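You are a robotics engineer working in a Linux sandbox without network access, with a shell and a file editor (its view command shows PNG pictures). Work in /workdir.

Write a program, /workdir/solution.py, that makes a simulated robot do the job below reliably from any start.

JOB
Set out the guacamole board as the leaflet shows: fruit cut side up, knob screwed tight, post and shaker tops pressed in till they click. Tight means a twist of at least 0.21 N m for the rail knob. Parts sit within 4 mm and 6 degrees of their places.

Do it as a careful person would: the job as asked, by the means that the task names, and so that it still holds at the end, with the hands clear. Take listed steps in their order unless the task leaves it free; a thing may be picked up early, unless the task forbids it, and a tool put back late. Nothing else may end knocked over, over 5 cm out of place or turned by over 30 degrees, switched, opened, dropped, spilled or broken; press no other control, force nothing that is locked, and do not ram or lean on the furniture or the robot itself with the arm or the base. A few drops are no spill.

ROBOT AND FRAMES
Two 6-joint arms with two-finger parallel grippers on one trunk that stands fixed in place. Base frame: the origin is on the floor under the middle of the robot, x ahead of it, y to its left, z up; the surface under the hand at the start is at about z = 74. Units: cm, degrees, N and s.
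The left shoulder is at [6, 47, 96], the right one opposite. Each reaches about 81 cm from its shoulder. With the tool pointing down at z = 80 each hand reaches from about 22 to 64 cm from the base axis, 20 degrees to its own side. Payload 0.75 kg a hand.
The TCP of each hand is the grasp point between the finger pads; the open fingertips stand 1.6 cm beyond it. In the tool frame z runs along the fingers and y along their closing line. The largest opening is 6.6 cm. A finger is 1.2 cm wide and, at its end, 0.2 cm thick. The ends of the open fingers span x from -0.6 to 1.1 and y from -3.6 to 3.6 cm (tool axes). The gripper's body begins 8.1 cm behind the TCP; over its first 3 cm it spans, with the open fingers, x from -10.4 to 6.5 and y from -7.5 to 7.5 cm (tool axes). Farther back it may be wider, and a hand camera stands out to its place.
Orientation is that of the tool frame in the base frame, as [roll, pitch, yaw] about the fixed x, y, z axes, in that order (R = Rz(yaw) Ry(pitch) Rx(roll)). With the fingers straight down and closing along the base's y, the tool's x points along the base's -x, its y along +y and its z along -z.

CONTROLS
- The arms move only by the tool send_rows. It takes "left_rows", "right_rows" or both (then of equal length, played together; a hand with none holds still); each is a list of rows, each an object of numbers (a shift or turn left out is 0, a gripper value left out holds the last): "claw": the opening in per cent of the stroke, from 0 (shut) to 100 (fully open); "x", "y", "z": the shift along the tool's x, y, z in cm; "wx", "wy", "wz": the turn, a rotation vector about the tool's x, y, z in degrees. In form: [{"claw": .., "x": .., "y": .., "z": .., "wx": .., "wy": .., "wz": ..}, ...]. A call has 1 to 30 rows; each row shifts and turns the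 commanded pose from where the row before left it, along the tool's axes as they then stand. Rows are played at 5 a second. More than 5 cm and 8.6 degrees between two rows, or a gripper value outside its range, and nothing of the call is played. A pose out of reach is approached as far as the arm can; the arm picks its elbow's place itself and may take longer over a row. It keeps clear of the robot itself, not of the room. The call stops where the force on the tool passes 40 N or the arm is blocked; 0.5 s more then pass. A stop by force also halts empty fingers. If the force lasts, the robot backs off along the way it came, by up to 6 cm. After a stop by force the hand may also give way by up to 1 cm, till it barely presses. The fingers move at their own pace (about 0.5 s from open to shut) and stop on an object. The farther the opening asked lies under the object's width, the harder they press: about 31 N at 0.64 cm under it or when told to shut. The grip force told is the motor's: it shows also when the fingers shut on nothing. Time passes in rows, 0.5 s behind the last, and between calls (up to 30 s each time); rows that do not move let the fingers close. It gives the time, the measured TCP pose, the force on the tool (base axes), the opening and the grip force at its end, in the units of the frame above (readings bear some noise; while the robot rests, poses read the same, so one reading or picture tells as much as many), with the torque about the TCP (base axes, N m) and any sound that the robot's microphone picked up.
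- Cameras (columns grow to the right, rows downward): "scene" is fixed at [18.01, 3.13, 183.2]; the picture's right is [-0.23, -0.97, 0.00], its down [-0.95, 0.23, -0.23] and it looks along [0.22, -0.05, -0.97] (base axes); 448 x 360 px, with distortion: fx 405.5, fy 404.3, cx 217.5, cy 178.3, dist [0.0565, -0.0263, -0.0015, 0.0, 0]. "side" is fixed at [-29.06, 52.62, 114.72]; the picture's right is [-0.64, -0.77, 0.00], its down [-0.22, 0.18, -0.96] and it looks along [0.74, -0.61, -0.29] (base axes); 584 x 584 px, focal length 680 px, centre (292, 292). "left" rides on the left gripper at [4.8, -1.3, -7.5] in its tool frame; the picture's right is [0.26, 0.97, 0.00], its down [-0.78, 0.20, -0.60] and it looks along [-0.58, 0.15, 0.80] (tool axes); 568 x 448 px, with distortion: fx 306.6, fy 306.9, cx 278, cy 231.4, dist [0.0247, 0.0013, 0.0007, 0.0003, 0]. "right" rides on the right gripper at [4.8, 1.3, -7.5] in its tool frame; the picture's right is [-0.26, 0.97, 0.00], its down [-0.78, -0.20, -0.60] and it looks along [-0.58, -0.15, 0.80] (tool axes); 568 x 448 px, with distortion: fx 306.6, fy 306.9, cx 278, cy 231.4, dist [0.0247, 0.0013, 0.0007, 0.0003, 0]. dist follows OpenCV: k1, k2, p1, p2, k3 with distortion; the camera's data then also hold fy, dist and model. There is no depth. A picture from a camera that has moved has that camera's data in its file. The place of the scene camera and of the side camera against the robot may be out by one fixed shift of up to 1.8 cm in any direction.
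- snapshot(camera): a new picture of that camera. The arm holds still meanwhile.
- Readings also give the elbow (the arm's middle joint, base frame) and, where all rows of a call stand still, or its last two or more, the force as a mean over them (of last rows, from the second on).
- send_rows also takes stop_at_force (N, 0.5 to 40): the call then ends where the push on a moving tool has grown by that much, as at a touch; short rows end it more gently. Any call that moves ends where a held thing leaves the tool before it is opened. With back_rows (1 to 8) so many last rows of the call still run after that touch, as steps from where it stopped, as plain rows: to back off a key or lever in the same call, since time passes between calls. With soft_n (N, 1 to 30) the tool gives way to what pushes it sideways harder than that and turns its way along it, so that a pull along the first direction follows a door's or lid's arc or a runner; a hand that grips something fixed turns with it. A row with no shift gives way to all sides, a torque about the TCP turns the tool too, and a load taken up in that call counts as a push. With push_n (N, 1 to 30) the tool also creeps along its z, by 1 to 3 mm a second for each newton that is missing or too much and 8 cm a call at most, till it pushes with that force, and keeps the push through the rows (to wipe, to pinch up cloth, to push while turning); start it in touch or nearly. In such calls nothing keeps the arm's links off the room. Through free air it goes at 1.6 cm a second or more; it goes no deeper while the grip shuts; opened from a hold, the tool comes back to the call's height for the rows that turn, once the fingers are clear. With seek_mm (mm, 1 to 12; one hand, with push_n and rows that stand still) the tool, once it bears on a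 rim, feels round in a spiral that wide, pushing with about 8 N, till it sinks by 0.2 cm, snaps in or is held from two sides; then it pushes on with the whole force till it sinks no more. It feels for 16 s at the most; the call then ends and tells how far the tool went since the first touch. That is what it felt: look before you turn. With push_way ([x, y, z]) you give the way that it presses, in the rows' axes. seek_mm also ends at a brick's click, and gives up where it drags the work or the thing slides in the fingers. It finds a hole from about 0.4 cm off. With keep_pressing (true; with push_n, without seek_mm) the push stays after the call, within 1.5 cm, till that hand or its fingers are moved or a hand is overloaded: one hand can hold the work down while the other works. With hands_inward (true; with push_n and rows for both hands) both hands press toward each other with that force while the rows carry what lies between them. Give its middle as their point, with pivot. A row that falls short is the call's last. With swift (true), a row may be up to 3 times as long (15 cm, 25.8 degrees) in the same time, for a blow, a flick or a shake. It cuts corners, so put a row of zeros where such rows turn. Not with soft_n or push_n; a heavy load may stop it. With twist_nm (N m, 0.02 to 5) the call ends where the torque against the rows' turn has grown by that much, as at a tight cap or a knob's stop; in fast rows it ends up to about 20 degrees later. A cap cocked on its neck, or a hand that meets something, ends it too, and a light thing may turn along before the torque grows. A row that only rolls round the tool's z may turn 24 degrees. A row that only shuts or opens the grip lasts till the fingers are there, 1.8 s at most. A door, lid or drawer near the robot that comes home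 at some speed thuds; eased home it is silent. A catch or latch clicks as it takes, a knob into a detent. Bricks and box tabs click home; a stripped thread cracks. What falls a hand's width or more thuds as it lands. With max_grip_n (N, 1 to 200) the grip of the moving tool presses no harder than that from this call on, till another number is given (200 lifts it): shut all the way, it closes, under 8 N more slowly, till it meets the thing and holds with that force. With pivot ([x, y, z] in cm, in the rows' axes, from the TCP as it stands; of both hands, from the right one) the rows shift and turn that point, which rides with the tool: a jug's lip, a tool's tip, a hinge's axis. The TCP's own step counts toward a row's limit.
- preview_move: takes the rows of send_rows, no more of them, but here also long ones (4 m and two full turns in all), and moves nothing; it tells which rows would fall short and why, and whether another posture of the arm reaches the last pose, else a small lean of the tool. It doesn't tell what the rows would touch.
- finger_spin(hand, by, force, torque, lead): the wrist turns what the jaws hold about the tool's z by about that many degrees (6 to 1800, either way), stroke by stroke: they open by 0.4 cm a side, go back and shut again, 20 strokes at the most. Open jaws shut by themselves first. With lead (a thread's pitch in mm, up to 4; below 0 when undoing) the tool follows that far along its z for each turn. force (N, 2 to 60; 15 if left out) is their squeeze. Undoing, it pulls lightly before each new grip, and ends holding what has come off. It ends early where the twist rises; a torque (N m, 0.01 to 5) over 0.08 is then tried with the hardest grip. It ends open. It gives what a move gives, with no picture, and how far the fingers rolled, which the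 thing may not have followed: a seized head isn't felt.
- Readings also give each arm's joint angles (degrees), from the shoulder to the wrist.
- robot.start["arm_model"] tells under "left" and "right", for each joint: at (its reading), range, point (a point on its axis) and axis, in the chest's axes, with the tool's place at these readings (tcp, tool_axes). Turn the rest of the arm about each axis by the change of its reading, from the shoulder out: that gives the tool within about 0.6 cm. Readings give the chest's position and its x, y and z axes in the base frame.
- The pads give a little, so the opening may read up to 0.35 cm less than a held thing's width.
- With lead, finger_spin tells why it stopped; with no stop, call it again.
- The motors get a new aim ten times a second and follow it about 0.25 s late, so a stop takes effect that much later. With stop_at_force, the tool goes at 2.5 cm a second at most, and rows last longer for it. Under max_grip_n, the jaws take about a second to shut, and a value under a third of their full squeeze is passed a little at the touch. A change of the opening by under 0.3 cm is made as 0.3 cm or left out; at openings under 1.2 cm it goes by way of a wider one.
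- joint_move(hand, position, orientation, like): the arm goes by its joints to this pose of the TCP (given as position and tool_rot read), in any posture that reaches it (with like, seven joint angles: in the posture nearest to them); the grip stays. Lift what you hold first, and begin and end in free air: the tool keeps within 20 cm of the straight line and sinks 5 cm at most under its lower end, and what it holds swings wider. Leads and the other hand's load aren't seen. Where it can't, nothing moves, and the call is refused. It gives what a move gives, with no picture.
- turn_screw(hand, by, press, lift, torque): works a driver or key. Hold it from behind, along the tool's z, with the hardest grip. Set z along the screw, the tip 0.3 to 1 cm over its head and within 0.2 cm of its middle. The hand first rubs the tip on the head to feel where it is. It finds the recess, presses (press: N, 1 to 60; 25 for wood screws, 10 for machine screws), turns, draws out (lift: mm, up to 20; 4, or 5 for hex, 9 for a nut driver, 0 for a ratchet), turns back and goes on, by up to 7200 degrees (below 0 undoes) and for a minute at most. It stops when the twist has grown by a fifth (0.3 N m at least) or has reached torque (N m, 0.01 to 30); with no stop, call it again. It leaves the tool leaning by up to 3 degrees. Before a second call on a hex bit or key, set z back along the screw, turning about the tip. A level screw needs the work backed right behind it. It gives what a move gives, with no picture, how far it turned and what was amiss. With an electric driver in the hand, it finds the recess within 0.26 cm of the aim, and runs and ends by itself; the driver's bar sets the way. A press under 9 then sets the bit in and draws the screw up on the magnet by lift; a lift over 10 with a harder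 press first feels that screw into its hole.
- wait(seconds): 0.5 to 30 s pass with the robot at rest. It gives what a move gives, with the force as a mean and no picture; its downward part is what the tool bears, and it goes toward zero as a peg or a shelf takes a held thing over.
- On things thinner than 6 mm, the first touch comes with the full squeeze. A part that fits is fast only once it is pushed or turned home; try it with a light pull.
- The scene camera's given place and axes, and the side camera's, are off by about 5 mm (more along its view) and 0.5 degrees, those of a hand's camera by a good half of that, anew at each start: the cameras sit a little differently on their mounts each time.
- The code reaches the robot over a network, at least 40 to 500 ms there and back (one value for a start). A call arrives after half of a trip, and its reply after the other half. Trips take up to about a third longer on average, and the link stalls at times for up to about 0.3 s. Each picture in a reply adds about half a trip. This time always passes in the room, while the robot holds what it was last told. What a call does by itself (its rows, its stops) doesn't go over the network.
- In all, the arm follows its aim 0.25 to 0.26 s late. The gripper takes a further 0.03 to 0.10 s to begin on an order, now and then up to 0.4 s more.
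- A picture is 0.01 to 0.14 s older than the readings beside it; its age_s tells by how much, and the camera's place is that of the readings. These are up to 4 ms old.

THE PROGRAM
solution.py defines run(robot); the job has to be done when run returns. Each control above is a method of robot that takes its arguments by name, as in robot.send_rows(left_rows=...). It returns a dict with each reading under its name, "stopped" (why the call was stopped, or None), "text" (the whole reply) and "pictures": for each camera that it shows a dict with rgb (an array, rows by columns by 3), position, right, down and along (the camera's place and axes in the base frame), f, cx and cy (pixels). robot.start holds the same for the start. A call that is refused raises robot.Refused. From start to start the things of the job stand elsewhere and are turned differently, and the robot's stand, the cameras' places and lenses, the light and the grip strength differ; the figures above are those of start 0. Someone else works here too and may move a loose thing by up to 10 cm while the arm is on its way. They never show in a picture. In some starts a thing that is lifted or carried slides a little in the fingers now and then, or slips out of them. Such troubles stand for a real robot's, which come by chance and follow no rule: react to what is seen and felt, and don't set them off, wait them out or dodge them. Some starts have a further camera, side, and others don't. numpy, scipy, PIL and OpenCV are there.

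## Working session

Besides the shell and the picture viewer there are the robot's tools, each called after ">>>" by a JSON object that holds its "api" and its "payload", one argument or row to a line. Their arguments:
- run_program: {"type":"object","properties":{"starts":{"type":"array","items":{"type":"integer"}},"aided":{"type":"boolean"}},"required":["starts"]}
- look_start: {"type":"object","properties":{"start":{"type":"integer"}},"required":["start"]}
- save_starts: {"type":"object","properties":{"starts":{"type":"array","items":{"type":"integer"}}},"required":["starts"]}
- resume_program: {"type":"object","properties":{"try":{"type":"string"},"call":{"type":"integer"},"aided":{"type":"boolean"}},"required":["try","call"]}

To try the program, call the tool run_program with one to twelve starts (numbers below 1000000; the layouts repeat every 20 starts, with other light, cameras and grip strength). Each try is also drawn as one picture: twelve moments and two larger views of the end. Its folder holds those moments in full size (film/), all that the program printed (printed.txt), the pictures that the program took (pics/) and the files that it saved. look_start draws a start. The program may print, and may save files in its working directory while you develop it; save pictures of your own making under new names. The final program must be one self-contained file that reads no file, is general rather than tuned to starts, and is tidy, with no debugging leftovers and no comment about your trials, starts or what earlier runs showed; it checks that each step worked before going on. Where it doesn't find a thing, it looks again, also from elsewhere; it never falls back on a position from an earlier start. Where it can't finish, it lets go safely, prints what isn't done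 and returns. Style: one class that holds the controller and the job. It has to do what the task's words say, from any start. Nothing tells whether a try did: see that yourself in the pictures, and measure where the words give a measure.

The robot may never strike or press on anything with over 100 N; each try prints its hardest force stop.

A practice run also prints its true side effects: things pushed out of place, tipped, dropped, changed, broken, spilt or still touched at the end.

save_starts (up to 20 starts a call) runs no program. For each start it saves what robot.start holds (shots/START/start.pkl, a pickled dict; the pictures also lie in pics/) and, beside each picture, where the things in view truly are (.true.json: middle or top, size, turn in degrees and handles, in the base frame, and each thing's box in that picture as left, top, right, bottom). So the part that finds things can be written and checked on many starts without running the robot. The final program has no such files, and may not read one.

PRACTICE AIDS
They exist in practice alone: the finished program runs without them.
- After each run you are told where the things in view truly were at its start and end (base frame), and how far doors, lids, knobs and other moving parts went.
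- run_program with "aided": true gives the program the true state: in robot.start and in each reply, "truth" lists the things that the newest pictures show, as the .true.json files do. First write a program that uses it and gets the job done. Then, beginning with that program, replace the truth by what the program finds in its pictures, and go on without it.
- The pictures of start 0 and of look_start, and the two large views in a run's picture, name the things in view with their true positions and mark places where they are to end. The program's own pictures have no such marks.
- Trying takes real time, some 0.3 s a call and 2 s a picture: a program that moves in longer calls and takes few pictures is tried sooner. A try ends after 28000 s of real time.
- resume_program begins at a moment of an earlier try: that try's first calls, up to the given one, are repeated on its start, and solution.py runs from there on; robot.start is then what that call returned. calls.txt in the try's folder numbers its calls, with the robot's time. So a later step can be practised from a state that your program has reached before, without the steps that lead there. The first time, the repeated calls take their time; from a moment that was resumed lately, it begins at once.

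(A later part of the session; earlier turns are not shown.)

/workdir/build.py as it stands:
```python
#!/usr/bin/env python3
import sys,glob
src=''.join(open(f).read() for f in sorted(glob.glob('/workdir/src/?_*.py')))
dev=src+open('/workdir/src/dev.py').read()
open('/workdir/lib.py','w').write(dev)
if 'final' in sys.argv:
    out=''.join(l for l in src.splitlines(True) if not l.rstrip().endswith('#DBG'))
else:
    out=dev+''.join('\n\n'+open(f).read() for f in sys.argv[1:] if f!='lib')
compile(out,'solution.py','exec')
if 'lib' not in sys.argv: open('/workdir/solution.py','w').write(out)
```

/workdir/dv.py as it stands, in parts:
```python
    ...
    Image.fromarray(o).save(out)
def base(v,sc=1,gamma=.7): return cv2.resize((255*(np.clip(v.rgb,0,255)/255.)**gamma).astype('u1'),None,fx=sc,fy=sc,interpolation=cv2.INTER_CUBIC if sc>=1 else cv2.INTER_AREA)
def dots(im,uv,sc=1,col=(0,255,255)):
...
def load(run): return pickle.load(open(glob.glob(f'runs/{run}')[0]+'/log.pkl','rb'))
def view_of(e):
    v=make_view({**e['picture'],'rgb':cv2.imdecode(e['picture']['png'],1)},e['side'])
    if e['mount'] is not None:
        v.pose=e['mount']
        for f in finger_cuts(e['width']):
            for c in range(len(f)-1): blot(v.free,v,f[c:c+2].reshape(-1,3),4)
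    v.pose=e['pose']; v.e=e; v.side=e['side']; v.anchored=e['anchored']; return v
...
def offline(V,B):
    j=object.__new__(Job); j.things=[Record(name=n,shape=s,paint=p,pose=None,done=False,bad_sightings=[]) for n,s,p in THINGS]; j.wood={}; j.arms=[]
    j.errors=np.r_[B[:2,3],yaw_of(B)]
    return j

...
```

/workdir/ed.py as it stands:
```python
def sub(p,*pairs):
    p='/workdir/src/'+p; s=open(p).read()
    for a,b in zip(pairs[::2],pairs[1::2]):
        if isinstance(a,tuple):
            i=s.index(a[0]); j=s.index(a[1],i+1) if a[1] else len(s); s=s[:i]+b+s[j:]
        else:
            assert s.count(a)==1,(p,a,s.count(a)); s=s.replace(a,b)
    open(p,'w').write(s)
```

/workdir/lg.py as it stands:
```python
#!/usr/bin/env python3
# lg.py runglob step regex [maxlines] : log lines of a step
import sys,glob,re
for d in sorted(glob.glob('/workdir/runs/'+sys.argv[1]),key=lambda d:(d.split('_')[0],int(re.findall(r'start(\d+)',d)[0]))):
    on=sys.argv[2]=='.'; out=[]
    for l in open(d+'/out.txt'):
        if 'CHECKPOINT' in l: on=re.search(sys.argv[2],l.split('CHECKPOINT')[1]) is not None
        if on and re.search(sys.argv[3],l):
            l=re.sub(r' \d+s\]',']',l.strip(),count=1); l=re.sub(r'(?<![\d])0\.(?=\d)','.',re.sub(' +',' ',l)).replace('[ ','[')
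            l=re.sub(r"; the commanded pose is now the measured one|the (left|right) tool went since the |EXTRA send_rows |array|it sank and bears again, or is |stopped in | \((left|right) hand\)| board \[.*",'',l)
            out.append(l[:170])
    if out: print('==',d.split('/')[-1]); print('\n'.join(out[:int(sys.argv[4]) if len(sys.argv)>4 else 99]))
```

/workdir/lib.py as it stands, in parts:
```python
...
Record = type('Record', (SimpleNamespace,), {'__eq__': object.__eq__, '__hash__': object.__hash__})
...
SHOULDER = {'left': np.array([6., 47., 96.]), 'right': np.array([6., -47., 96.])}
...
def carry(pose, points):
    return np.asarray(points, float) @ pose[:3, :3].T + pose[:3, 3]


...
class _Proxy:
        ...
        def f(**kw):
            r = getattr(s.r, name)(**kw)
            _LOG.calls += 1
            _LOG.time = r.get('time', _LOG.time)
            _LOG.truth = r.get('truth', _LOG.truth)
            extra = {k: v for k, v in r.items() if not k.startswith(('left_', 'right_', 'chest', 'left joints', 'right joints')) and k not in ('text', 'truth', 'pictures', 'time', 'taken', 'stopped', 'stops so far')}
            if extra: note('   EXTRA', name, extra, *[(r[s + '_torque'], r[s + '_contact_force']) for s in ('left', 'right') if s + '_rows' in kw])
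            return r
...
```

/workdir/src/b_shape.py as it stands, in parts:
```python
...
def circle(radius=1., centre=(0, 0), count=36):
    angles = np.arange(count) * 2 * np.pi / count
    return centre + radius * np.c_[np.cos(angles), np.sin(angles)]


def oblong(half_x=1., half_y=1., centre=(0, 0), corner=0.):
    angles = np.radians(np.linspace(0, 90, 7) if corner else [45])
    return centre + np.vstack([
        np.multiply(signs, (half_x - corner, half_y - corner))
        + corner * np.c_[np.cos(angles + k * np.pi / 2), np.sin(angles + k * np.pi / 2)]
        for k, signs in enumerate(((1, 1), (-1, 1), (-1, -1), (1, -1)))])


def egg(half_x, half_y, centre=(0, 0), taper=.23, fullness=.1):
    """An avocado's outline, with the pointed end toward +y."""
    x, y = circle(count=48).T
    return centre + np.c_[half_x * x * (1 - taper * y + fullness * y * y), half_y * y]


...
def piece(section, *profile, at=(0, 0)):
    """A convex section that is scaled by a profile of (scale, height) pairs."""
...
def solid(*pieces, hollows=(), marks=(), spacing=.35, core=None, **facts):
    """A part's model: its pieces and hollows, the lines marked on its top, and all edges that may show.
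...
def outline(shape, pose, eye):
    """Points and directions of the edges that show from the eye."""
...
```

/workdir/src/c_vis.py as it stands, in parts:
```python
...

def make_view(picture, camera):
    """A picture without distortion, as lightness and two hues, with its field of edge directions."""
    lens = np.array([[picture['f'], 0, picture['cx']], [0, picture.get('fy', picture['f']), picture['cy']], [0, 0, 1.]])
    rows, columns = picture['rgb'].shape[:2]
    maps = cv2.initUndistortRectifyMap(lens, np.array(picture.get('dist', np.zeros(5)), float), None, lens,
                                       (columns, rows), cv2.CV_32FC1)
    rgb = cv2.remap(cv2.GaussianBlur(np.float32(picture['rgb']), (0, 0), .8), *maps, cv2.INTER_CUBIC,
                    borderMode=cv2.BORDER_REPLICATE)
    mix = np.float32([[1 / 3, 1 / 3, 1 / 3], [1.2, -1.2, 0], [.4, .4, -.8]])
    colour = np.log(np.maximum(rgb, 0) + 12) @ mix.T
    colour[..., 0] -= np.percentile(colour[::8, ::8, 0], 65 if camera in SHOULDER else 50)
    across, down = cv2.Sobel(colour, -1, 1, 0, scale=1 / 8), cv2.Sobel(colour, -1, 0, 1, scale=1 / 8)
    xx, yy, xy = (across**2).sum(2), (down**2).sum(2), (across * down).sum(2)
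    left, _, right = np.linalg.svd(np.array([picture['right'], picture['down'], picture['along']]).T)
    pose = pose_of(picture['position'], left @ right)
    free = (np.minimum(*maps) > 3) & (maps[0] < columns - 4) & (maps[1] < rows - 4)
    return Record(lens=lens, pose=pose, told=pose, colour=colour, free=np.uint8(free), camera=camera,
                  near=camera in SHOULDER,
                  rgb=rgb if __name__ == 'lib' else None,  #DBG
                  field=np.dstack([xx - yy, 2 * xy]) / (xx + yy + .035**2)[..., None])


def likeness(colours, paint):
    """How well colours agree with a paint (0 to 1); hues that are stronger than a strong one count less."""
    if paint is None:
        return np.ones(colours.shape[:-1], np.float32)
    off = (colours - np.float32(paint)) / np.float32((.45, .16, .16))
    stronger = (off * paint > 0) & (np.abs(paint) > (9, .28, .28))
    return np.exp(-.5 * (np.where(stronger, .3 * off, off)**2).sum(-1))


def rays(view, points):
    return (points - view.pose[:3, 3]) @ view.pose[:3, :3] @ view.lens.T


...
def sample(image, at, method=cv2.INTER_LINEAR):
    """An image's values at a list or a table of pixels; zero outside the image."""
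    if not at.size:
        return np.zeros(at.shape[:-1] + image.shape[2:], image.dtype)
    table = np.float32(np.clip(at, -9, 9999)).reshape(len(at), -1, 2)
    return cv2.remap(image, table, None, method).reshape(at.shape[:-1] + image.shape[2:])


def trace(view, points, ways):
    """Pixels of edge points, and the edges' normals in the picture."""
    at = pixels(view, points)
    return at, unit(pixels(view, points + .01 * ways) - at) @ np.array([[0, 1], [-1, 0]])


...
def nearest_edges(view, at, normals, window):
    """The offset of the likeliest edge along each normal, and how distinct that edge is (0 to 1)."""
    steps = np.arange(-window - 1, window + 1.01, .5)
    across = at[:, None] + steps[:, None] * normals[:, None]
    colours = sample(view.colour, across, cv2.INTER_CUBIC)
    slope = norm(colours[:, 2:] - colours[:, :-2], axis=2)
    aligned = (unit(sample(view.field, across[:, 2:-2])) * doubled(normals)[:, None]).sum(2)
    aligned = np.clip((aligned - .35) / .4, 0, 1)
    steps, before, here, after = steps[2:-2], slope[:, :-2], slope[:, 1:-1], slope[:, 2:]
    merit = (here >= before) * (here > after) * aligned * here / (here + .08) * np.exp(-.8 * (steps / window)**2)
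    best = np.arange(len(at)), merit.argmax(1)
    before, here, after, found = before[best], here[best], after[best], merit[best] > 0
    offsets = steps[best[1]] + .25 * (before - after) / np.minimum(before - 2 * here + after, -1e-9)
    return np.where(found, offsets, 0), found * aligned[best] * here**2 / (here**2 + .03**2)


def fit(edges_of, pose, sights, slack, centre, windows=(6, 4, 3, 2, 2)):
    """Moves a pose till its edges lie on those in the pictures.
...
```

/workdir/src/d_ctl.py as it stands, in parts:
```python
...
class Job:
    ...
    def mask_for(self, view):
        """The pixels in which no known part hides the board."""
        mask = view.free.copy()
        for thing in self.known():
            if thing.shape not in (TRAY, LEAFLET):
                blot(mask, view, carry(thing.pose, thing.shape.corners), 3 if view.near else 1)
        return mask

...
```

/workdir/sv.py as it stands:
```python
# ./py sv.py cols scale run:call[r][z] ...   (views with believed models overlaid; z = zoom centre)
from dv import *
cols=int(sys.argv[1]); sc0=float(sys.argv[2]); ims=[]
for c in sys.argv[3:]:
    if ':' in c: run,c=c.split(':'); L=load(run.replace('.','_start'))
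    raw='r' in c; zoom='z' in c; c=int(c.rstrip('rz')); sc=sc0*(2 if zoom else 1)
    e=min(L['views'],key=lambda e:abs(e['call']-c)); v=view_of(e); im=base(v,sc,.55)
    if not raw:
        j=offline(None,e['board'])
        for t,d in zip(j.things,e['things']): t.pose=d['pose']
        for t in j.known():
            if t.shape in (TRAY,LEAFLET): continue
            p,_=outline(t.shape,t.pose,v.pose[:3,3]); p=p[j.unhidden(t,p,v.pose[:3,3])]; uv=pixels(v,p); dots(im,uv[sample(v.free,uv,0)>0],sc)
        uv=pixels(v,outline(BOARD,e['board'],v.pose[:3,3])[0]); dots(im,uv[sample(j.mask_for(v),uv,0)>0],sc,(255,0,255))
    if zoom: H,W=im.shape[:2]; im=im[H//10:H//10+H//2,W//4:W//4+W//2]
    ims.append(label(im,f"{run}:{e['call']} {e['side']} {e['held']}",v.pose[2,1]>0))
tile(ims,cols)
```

View /workdir/tmp/a.png

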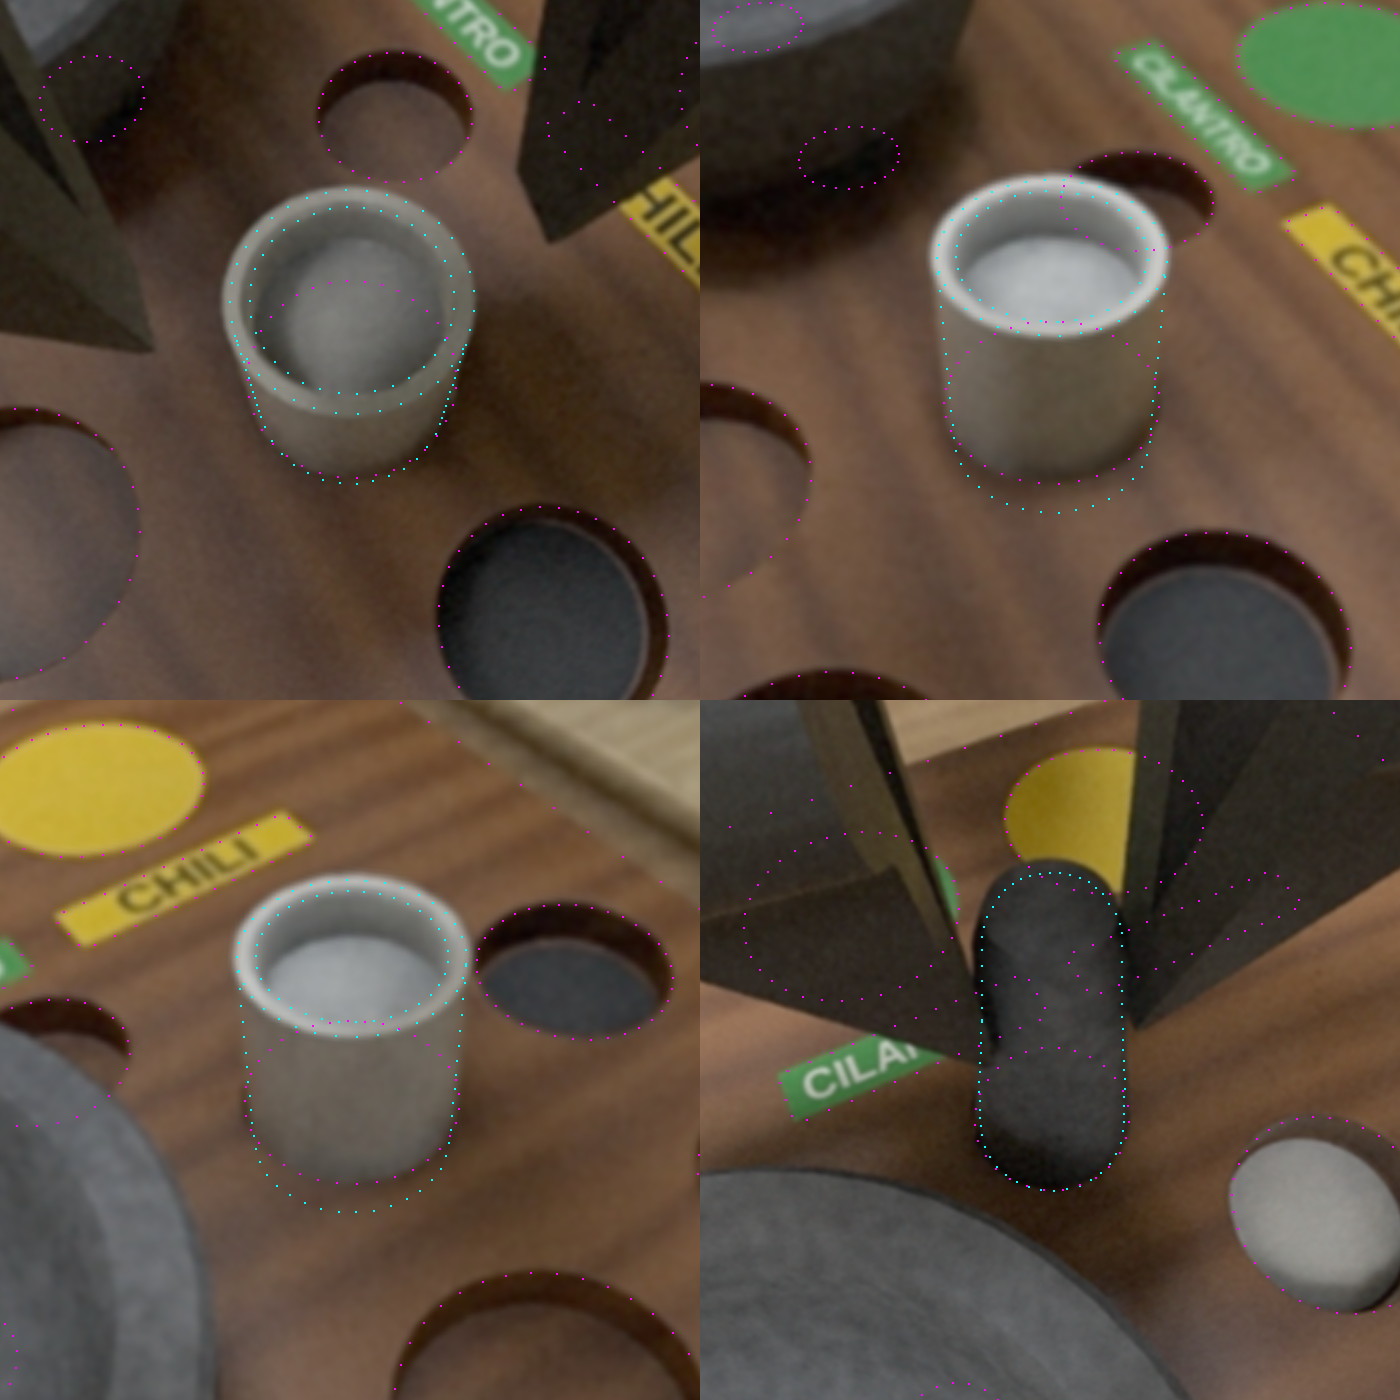

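```bash
cd /workdir && cat cal/s1.py | head -70; ./lg.py '017_start2?' 'mortar' 'feet|believed|TRUTH|closed|pick miss|refind|LEG' 16 | cut -c1-150
```

```text
from dv import *
from scipy.spatial import cKDTree
def pear(a,b,t,f,g):
    x,y=circle(count=48).T
    return np.c_[a*x*(1-t*y+f*y*y+g*y**3),b*y]
K={
'cup':(dict(r0=2.,r1=2.15,ri=1.87,h=5.2),lambda r0,r1,ri,h:solid(piece(ROUND,(r0-.15,0),(r0,.15),(r1,h)),marks=[circle(ri)])),
'pot':(dict(r0=1.65,r1=1.65,ri=1.35,h=4.2),lambda r0,r1,ri,h:solid(piece(ROUND,(r0-.1,0),(r0,.1),(r1,h)),marks=[circle(ri)])),
'pestle':(dict(a=.9,b=1.35,c=1.2,d=.95,e=.85,f=.6),lambda a,b,c,d,e,f:solid(piece(ROUND,(a,0),(b,.7),(c,2.5),(d,4.5),(e,6.6),(f,7)))),
'knob':(dict(a=1.15,b=1.45,z0=2.,z1=3.4,c=1.15),lambda a,b,z0,z1,c:solid(piece(ROUND,(a,0),(a,.3),(.7,.6)),piece(ROUND,(.7,.6),(.7,z0)),piece(ROUND,(b,z0),(b,z1),(c,3.7)),spacing=.25)),
'lime':(dict(r=2.55,ri=2.1,m=2.3,h=2.7),lambda r,ri,m,h:solid(piece(ROUND,(1.1,0),(1.85,.65),(m,1.45),(r,h)),marks=[circle(ri)])),
'avocado':(dict(a=2.65,b=3.95,t=.3,f=.1,g=0.,p=1.55,py=-1.,h=2.7),lambda a,b,t,f,g,p,py,h:solid(piece(pear(a,b,t,f,g),(.42,0),(.72,.65),(.9,1.45),(1,h)),marks=[circle(p,(0,py),28)],spacing=.45)),
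'mortar':(dict(a=3.,z0=1.,b=4.2,c=4.95,r=5.2,ri=4.3,fr=.85,h=5.8),lambda a,z0,b,c,r,ri,fr,h:solid(piece(circle(count=60),(a,z0),(b,2.3),(c,4),(r,h)),*[piece(circle(count=16),(fr,0),(fr,2),at=f) for f in FEET],marks=[circle(ri,count=60)],spacing=.45)),
'post':(dict(a=.77,b=1.2,c=.77,r=.35,z0=1.4,z1=3.4,z2=4.5),lambda a,b,c,r,z0,z1,z2:solid(piece(SQUARE,(a,0),(a,z0)),piece(SQUARE,(b,z0),(b,z1)),piece(SQUARE,(c,z1),(c,z2)),piece(circle(count=16),(r,z2),(r,5.7)),spacing=.25)),
'rail':(dict(a=2.9,b=14.,c=1.3,r=2.25,y1=4.73,y2=10.95,s=.82,h=1.2),lambda a,b,c,r,y1,y2,s,h:solid(piece(oblong(a,b,corner=c),(1,0),(1,h)),marks=[circle(r,(0,y)) for y in (y1,-y1,y2,-y2)]+[oblong(s,s)],spacing=.6)),
}
def gather():
    D={k:[] for k in K}
    for L in range(0,20,2):
        V,T,B=layout(L)
        for t in T:
            k=t['name'].split()[-1]
            if k not in K or t['tilt']>1: continue
            c=np.array(t['centre']); z=TRAY if t['foot_top_z'][0]>74.25 else TABLE
            yaw=t['yaw']+(-90 if k=='avocado' else 90)
            W=[v for v in V[:14] if visible(v,c,1.5) and norm(v.pose[:3,3]-c)<(45 if k=='mortar' else 33)]
            if len(W)>1: D[k].append([level((*c[:2],z),yaw),W,L])
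    return D
def bundle(k,inst,rounds=4,prior=.15):
    P,mk=K[k]; names=list(P); x0=np.array([P[n] for n in names]); x=x0.copy()
    sym=k in('cup','pot','pestle','knob','lime','top')
    for it in range(rounds):
        S=mk(*x); Sp=[mk(*(x+.002*e)) for e in np.eye(len(x))]; H=np.eye(len(x))/prior**2*30; g=H@(x0-x); Q=[];C=[]
        for I in inst:
            pose,W=I[:2]; c=carry(pose,(0,0,S.height/2))
            f=fit(lambda p,e:outline(S,p,e),pose,[(v,v.free) for v in W],[.4,.4,.03,.1,.1,.01 if sym else 4],c,(4,3,2,2)); Q.append(f.quality); C.append(np.r_[f.change[:3]@pose[:3,:3],f.change[5]]); I[3:]=[f.pose]
            for v in W:
                eye=v.pose[:3,3]; pts,ways=outline(S,f.pose,eye); at,n=trace(v,pts,ways); o,d=nearest_edges(v,at,n,2.5); d=d*(sample(v.free,at,0)>0)
                J=[]
                for s in Sp:
                    p2,w2=outline(s,f.pose,eye); dd,i=cKDTree(p2).query(pts); J.append(np.where(dd<.02,((pixels(v,p2[i])-at)*n).sum(1)/.002,0))
                J=np.array(J).T; w=d/(1+(o/1.5)**2)**2
                A=n.T*w@n+np.eye(2)*8; Bm=n.T*w@J
                H+=J.T*w@J-Bm.T@inv(A)@Bm; g+=J.T*w@o-Bm.T@inv(A)@(n.T*w@o)
        x=x+np.linalg.solve(H,g)
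    print(k,len(inst),dict(zip(names,x.round(2).tolist())),'q',np.percentile(Q,[0,50]),'off',np.mean(C,0),np.std(C,0))
    return mk(*x)
if __name__=='__main__':
    D=gather(); ims=[]
    for k in sys.argv[1:] or K:
        S=bundle(k,D[k])
        for j,I in enumerate(D[k][:4]):
            c=carry(I[3],(0,0,S.height/2)); v=min(I[1],key=lambda v:unit(v.pose[:3,3]-c)[2] if j%2 else norm(v.pose[:3,3]-c))
            im,w=crop(v,c,np.hypot(S.radius,S.height/2)*1.1,200); ims.append(dots(im,pixels(w,outline(S,I[3],v.pose[:3,3])[0])))
    tile(ims,8)
== 017_start20
[40] refind mortar [.36 .61 .44 .41] [-.39 -.37 .12 -.56 6.2 -2.5 ]
[40] feet -58 [19. 16. 9. 2. -1. -2. -1. -1. 0. 0. 0. -1. -1. 0. 0. -3. -1. -3. -0. 13.]
[40] refind mortar [.32 .59 .37 .59] [.45 1.11 -.02 .32 -.16 4.41]
[40] feet -56 [21. 25. 12. 5. -2. -8. -9. -8. -7. -4. -4. -4. -2. -1. -4. -7. -5. -12. -9. 7.]
[40] TRUTH stone mortar [5.39 39.52 .95] foot -2.75 yaw -53.00 tilt 6
[40] believed [5.14 40.23 -1.73] -53.95 6.04
[40] LEG mortar left True lean 19.74 [.14 .87]
[42] refind mortar [.29 .22 .36 .7 ] [-.43 -.72 .25 .25 .74 .84]
[42] pick miss [-.36 -.79 -4.26 .38 1. .77]
[44] refind mortar [.31 .57 .31 .57] [.02 -.02 -.13 .64 -.07 5.13]
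[44] pick miss [.53 -.3 0. .31 -.57 4.96]
[46] closed 1.21 32.30 [-.19 .09 -.28 .54 .58 5.19]
[58] TRUTH stone mortar [-3.78 -.73 2.95] foot -.05 yaw 231.00 tilt 0
[71] TRUTH stone mortar [-3.91 .26 2.85] foot -.35 yaw 236.00 tilt 2
[84] TRUTH stone mortar [-4.11 .36 2.95] foot -.15 yaw 236.00 tilt 2
[94] TRUTH stone mortar [-4.2 -.05 1.95] foot -1.15 yaw 238.00 tilt 2
== 017_start21
[41] refind mortar [.71 .67 .73 .68] [-.09 -.4 .09 0. 0. 1.02]
[41] feet -36 [6. 3. 6. 11. 13. 8. 2. -3. -3. -3. -3. -1. 0. 2. 0. -1. 1. 4. 3. 4.]
[41] refind mortar [.66 .63 .67 .63] [.38 1.41 .22 0. 0. -.86]
[41] feet -42 [12. 10. 16. 21. 18. 8. 7. 3. 1. -5. -6. -3. -3. -4. -5. -7. -6. 3. 6. 9.]
[41] TRUTH stone mortar [7.98 42.71 1.05] foot -1.85 yaw 202.00 tilt 0
[41] believed [8.05 43.73 -1.35] -46.55 .00
[41] LEG mortar left True lean 4.94 [.08 .29]
[43] refind mortar [.29 .26 .75 .68] [-.37 -1.06 .16 0. 0. .11]
[43] pick miss [-.19 -1.09 -4.27 .12 -.33 .08]
[45] refind mortar [.64 .59 .65 .58] [-.01 0. -.14 0. 0. 1.86]
[45] pick miss [.28 .04 .05 -.02 -.04 1.78]
[47] closed 1.41 33.20 [-.22 -.15 -.16 -.12 .33 1.68]
[62] TRUTH stone mortar [-4.73 -.23 2.85] foot -.25 yaw 133.00 tilt 2
[73] TRUTH stone mortar [-3.94 -.39 2.95] foot -.05 yaw 130.00 tilt 0
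[84] TRUTH stone mortar [-4.46 -.55 2.85] foot -.15 yaw 130.00 tilt 1
[99] TRUTH stone mortar [-4.18 -.87 2.95] foot -.05 yaw 134.00 tilt 0
== 017_start22
[40] refind mortar [.4 .41 .4 .48] [-.42 -.44 .33 -.78 4.23 -1.65]
[40] feet -58 [11. 12. 8. 2. -2. -3. -1. -6. -9. -9. -9. -8. -3. 0. 2. 1. -3. -3. 0. 4.]
[40] refind mortar [.28 .58 .3 .58] [.44 .6 -.09 .62 2.2 1.83]
[40] feet -56 [21. 24. 9. 4. -4. -8. -3. -10. -12. -13. -16. -18. -14. -13. -13. -12. -15. -11. -7. 4.]
[40] TRUTH stone mortar [10.12 42.55 .95] foot -2.55 yaw 181.00 tilt 6
[40] believed [9.49 42.74 -1.59] -57.62 6.43
[40] LEG mortar left True lean 19.74 [.16 .86]
[42] refind mortar [.34 .65 .35 .65] [-.41 -.22 .28 .12 .56 .68]
[42] pick miss [-.46 -.01 -4.4 .05 .59 .94]
[44] refind mortar [.3 .56 .24 .56] [.04 .02 -.14 .16 -.27 1.3 ]
[44] pick miss [-.04 -.13 -.37 .12 .04 .9 ]
[46] closed 1.21 32.60 [-.39 -.15 -.27 -.37 .69 1.3 ]
[57] TRUTH stone mortar [-4.2 .01 1.95] foot -1.05 yaw 118.00 tilt 0
[66] TRUTH stone mortar [-4.31 -.39 2.85] foot -.55 yaw 111.00 tilt 4
[78] TRUTH stone mortar [-4.3 .01 1.95] foot -1.05 yaw 118.00 tilt 1
[87] TRUTH stone mortar [-4.1 .01 1.95] foot -1.05 yaw 120.00 tilt 1
== 017_start25
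[40] refind mortar [.72 .68 .72 .68] [-.05 .08 .09 0. 0. -.24]
[40] feet -20 [-2. -1. 3. 3. 5. 9. 15. 17. 10. -0. -5. -3. 1. 1. 1. -0. -3. -3. 0. 2.]
[40] refind mortar [.7 .65 .7 .66] [.34 .77 -.02 0. 0. -.64]
[40] feet -20 [-3. -2. 2. 3. 6. 14. 26. 32. 22. 9. -2. -4. -1. 1. 5. 6. 2. 0. 1. 2.]
[40] TRUTH stone mortar [1.52 40.06 1.05] foot -1.85 yaw -16.00 tilt 0
[40] believed [1.49 40.88 -1.53] -15.29 .00
[40] LEG mortar left True lean 19.74 [.33 .98]
[42] refind mortar [.29 .3 .68 .66] [-.15 -.45 .22 0. 0. 1.06]
[42] pick miss [-.08 -.49 -4.25 -.24 -.19 1.22]
[44] refind mortar [.73 .67 .73 .71] [-.04 .03 -.16 0. 0. -.67]
[44] pick miss [.06 -.11 -.01 -.15 .03 -.89]
[45] closed 1.35 33.30 [.04 .2 -.14 .21 .02 -1.01]
[56] TRUTH stone mortar [-3.58 -.39 2.95] foot -.15 yaw -3.00 tilt 1
[65] TRUTH stone mortar [-3.9 -.21 2.95] foot -.05 yaw -7.00 tilt 1
[74] TRUTH stone mortar [-3.78 -.4 2.95] foot -.05 yaw -5.00 tilt 1
[85] TRUTH stone mortar [-3.76 -.6 2.95] foot -.15 yaw -5.00 tilt 1
```

```bash
cd /workdir && ./py sv.py 3 1.1 017.20:44 49 94 017.22:49 017.25:48 017.21:50
```

```text
(no output)
```

View /workdir/tmp/a.png

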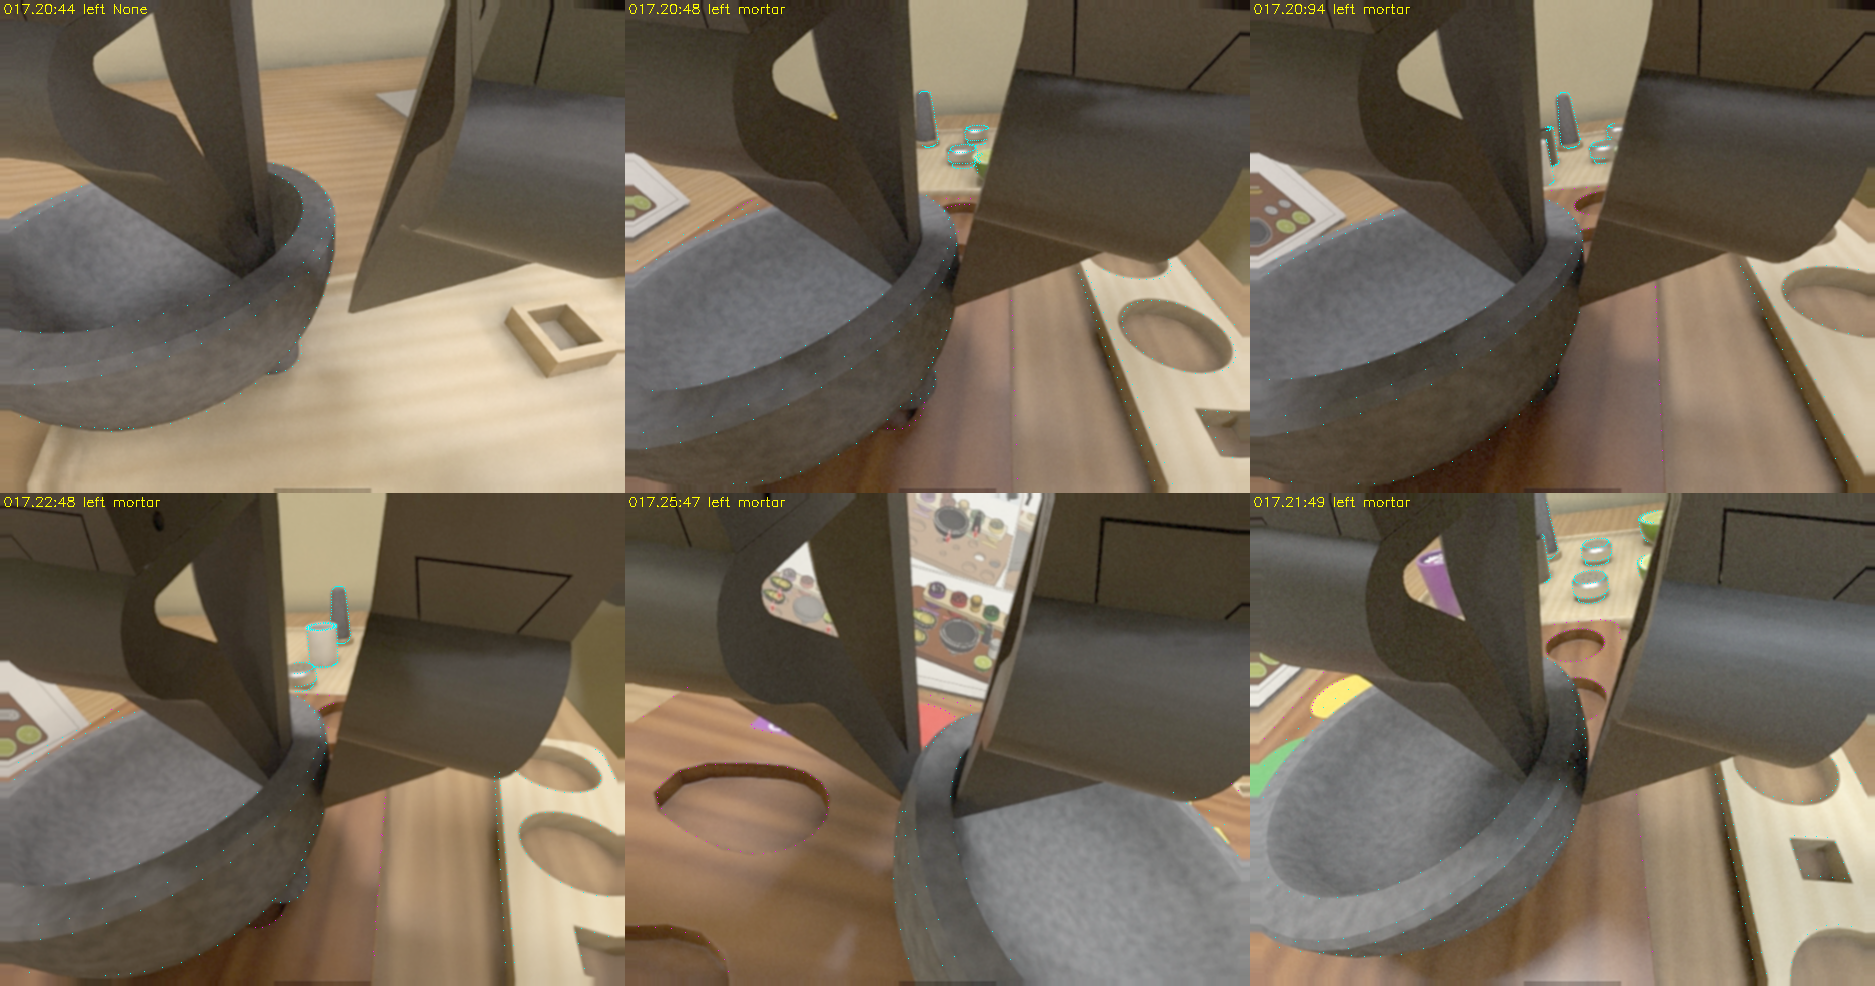

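```bash
cd /workdir && cat > /tmp/e.py <<'E'
from ed import sub
sub('c_vis.py',
"""def make_view(picture, camera):""","""COLOUR_MIX = np.float32([[1 / 3, 1 / 3, 1 / 3], [1.2, -1.2, 0], [.4, .4, -.8]]).T


def make_view(picture, camera):""",
("    mix = np.float32(","    colour[..., 0] -="),"""    rgb = np.maximum(rgb, 0) + 12
    colour = np.log(rgb) @ COLOUR_MIX
""",
("    return Record(lens=lens","def likeness"),"""    return Record(lens=lens, pose=pose, told=pose, rgb=rgb, colour=colour, free=np.uint8(free), near=camera in SHOULDER,
                  field=np.dstack([xx - yy, 2 * xy]) / (xx + yy + .035**2)[..., None])


""",
"""    colours = sample(view.colour, across, cv2.INTER_CUBIC)
""","""    colours = sample(view.rgb, across, cv2.INTER_CUBIC)
    colours = colours / (colours.mean(1, keepdims=True) + 1) @ COLOUR_MIX
""")
E
./py /tmp/e.py; sed -i 's/np.clip(v.rgb,0,255)/np.clip(v.rgb-12,0,255)/' dv.py; ./build.py lib
cat > cal/b3.py <<'E'
from dv import *
from scipy.spatial import cKDTree
import random
P=dict(rx=(7.8,.01),y1=(4.7,.01),y2=(10.9,.01),dr=(2.3,1),lx=(4.1,1),la=(.57,1),lb=(2.62,1),ph=(.8,1),px=(1.6,.02),py=(-6.4,.02),pr=(1.45,1),qx=(-2.2,.02),q1=(-10,.01),q2=(-15,.01),qr=(1.76,1),
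 mx=(-8.2,.02),m1=(-8.8,.02),m2=(-14.8,.02),mr=(2.14,1),fx=(-4.2,.02),fR=(3.,1),fr=(.985,1),a1=(-.8,1),a2=(-8,1),ay=(11.25,1),aa=(2.18,1),ab=(3.29,1),at=(.23,1),af=(.1,1),X=(11.5,1),Y=(18,1),C=(1.6,1),T=(2.35,1))
def mk(rx,y1,y2,dr,lx,la,lb,ph,px,py,pr,qx,q1,q2,qr,mx,m1,m2,mr,fx,fR,fr,a1,a2,ay,aa,ab,at,af,X,Y,C,T):
    ys=(y2,y1,-y1,-y2)
    return solid(piece(oblong(X,Y,corner=C),(1,-T),(1,0)),spacing=1.,marks=[circle(dr,(rx,y)) for y in ys]+[oblong(la,lb,(lx,y)) for y in ys]+[oblong(ph,ph,(rx,0)),circle(pr,(px,py),28)]+[circle(qr,(qx,y)) for y in (q1,q2)]+[circle(mr,(mx,y)) for y in (m1,m2)]+[circle(fr,f+(fx,0),24) for f in -circle(fR,count=3)]+[egg(aa,ab,(x,ay),at,af) for x in (a1,a2)])
I=[]; random.seed(1)
for d in glob.glob('runs/01[567]_*'):
    E=[e for e in load(d[5:])['views'] if e['anchored']]
    for e in random.sample(E,min(9,len(E))):
        v=view_of(e); j=offline(None,e['board'])
        for t,x in zip(j.things,e['things']): t.pose=x['pose']
        I.append([e['board'],v,j.mask_for(v)])
x0,sg=np.array(list(P.values())).T; x=x0.copy()
for it in range(3):
    S=mk(*x); Sp=[mk(*(x+.002*e)) for e in np.eye(len(x))]; H=np.diag(30/sg**2); g=H@(x0-x); Q=[]; T0=cKDTree(S.points)
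    D=[]
    for s in Sp:
        dd,i=cKDTree(s.points).query(S.points); D.append((s.points[i]-S.points)*(dd<.02)[:,None]/.002)
    D=np.array(D)
    for n_,(pose,v,m) in enumerate(I):
        c=pose[:3,3]; f=fit(lambda p,e:outline(S,p,e),pose,[(v,m)],[.3]*3+[1]*3,c,(4,3,2,2)); Q.append(f.quality); I[n_][0]=f.pose
        pts,ways=outline(S,f.pose,v.pose[:3,3]); at,n=trace(v,pts,ways); k=sample(m,at,0)>0; pts,at,n=pts[k],at[k],n[k]; o,d=nearest_edges(v,at,n,2.5)
        pull=np.c_[n,-(n*at).sum(1)]@v.lens@v.pose[:3,:3].T/rays(v,pts)[:,2:]; A=np.c_[pull,np.radians(np.cross(pts-c,pull))]
        J=(D[:,T0.query(carry(inv(f.pose),pts))[1]]*(pull@f.pose[:3,:3])).sum(2).T; w=d/(1+(o/1.2)**2)**2
        AA=inv(A.T*w@A+np.eye(6)); B=A.T*w@J; H+=J.T*w@J-B.T@AA@B; g+=J.T*w@o-B.T@AA@(A.T*w@o)
    x=x+np.linalg.solve(H,g); print(np.mean(Q))
print(len(I),dict(zip(P,x.round(3).tolist())))
E
time ./py cal/b3.py
```

```text
0.877494651026909
0.8887511122242433
0.889617112492387
90 {'rx': 7.802, 'y1': 4.701, 'y2': 10.9, 'dr': 2.306, 'lx': 4.108, 'la': 0.555, 'lb': 2.607, 'ph': 0.83, 'px': 1.598, 'py': -6.402, 'pr': 1.468, 'qx': -2.202, 'q1': -10.0, 'q2': -14.999, 'qr': 1.771, 'mx': -8.199, 'm1': -8.802, 'm2': -14.799, 'mr': 2.162, 'fx': -4.199, 'fR': 3.001, 'fr': 1.0, 'a1': -0.787, 'a2': -7.985, 'ay': 11.256, 'aa': 2.2, 'ab': 3.294, 'at': 0.232, 'af': 0.108, 'X': 11.469, 'Y': 17.99, 'C': 1.603, 'T': 2.216}
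real	0m5.688s
user	0m5.440s
sys	0m0.556s
```

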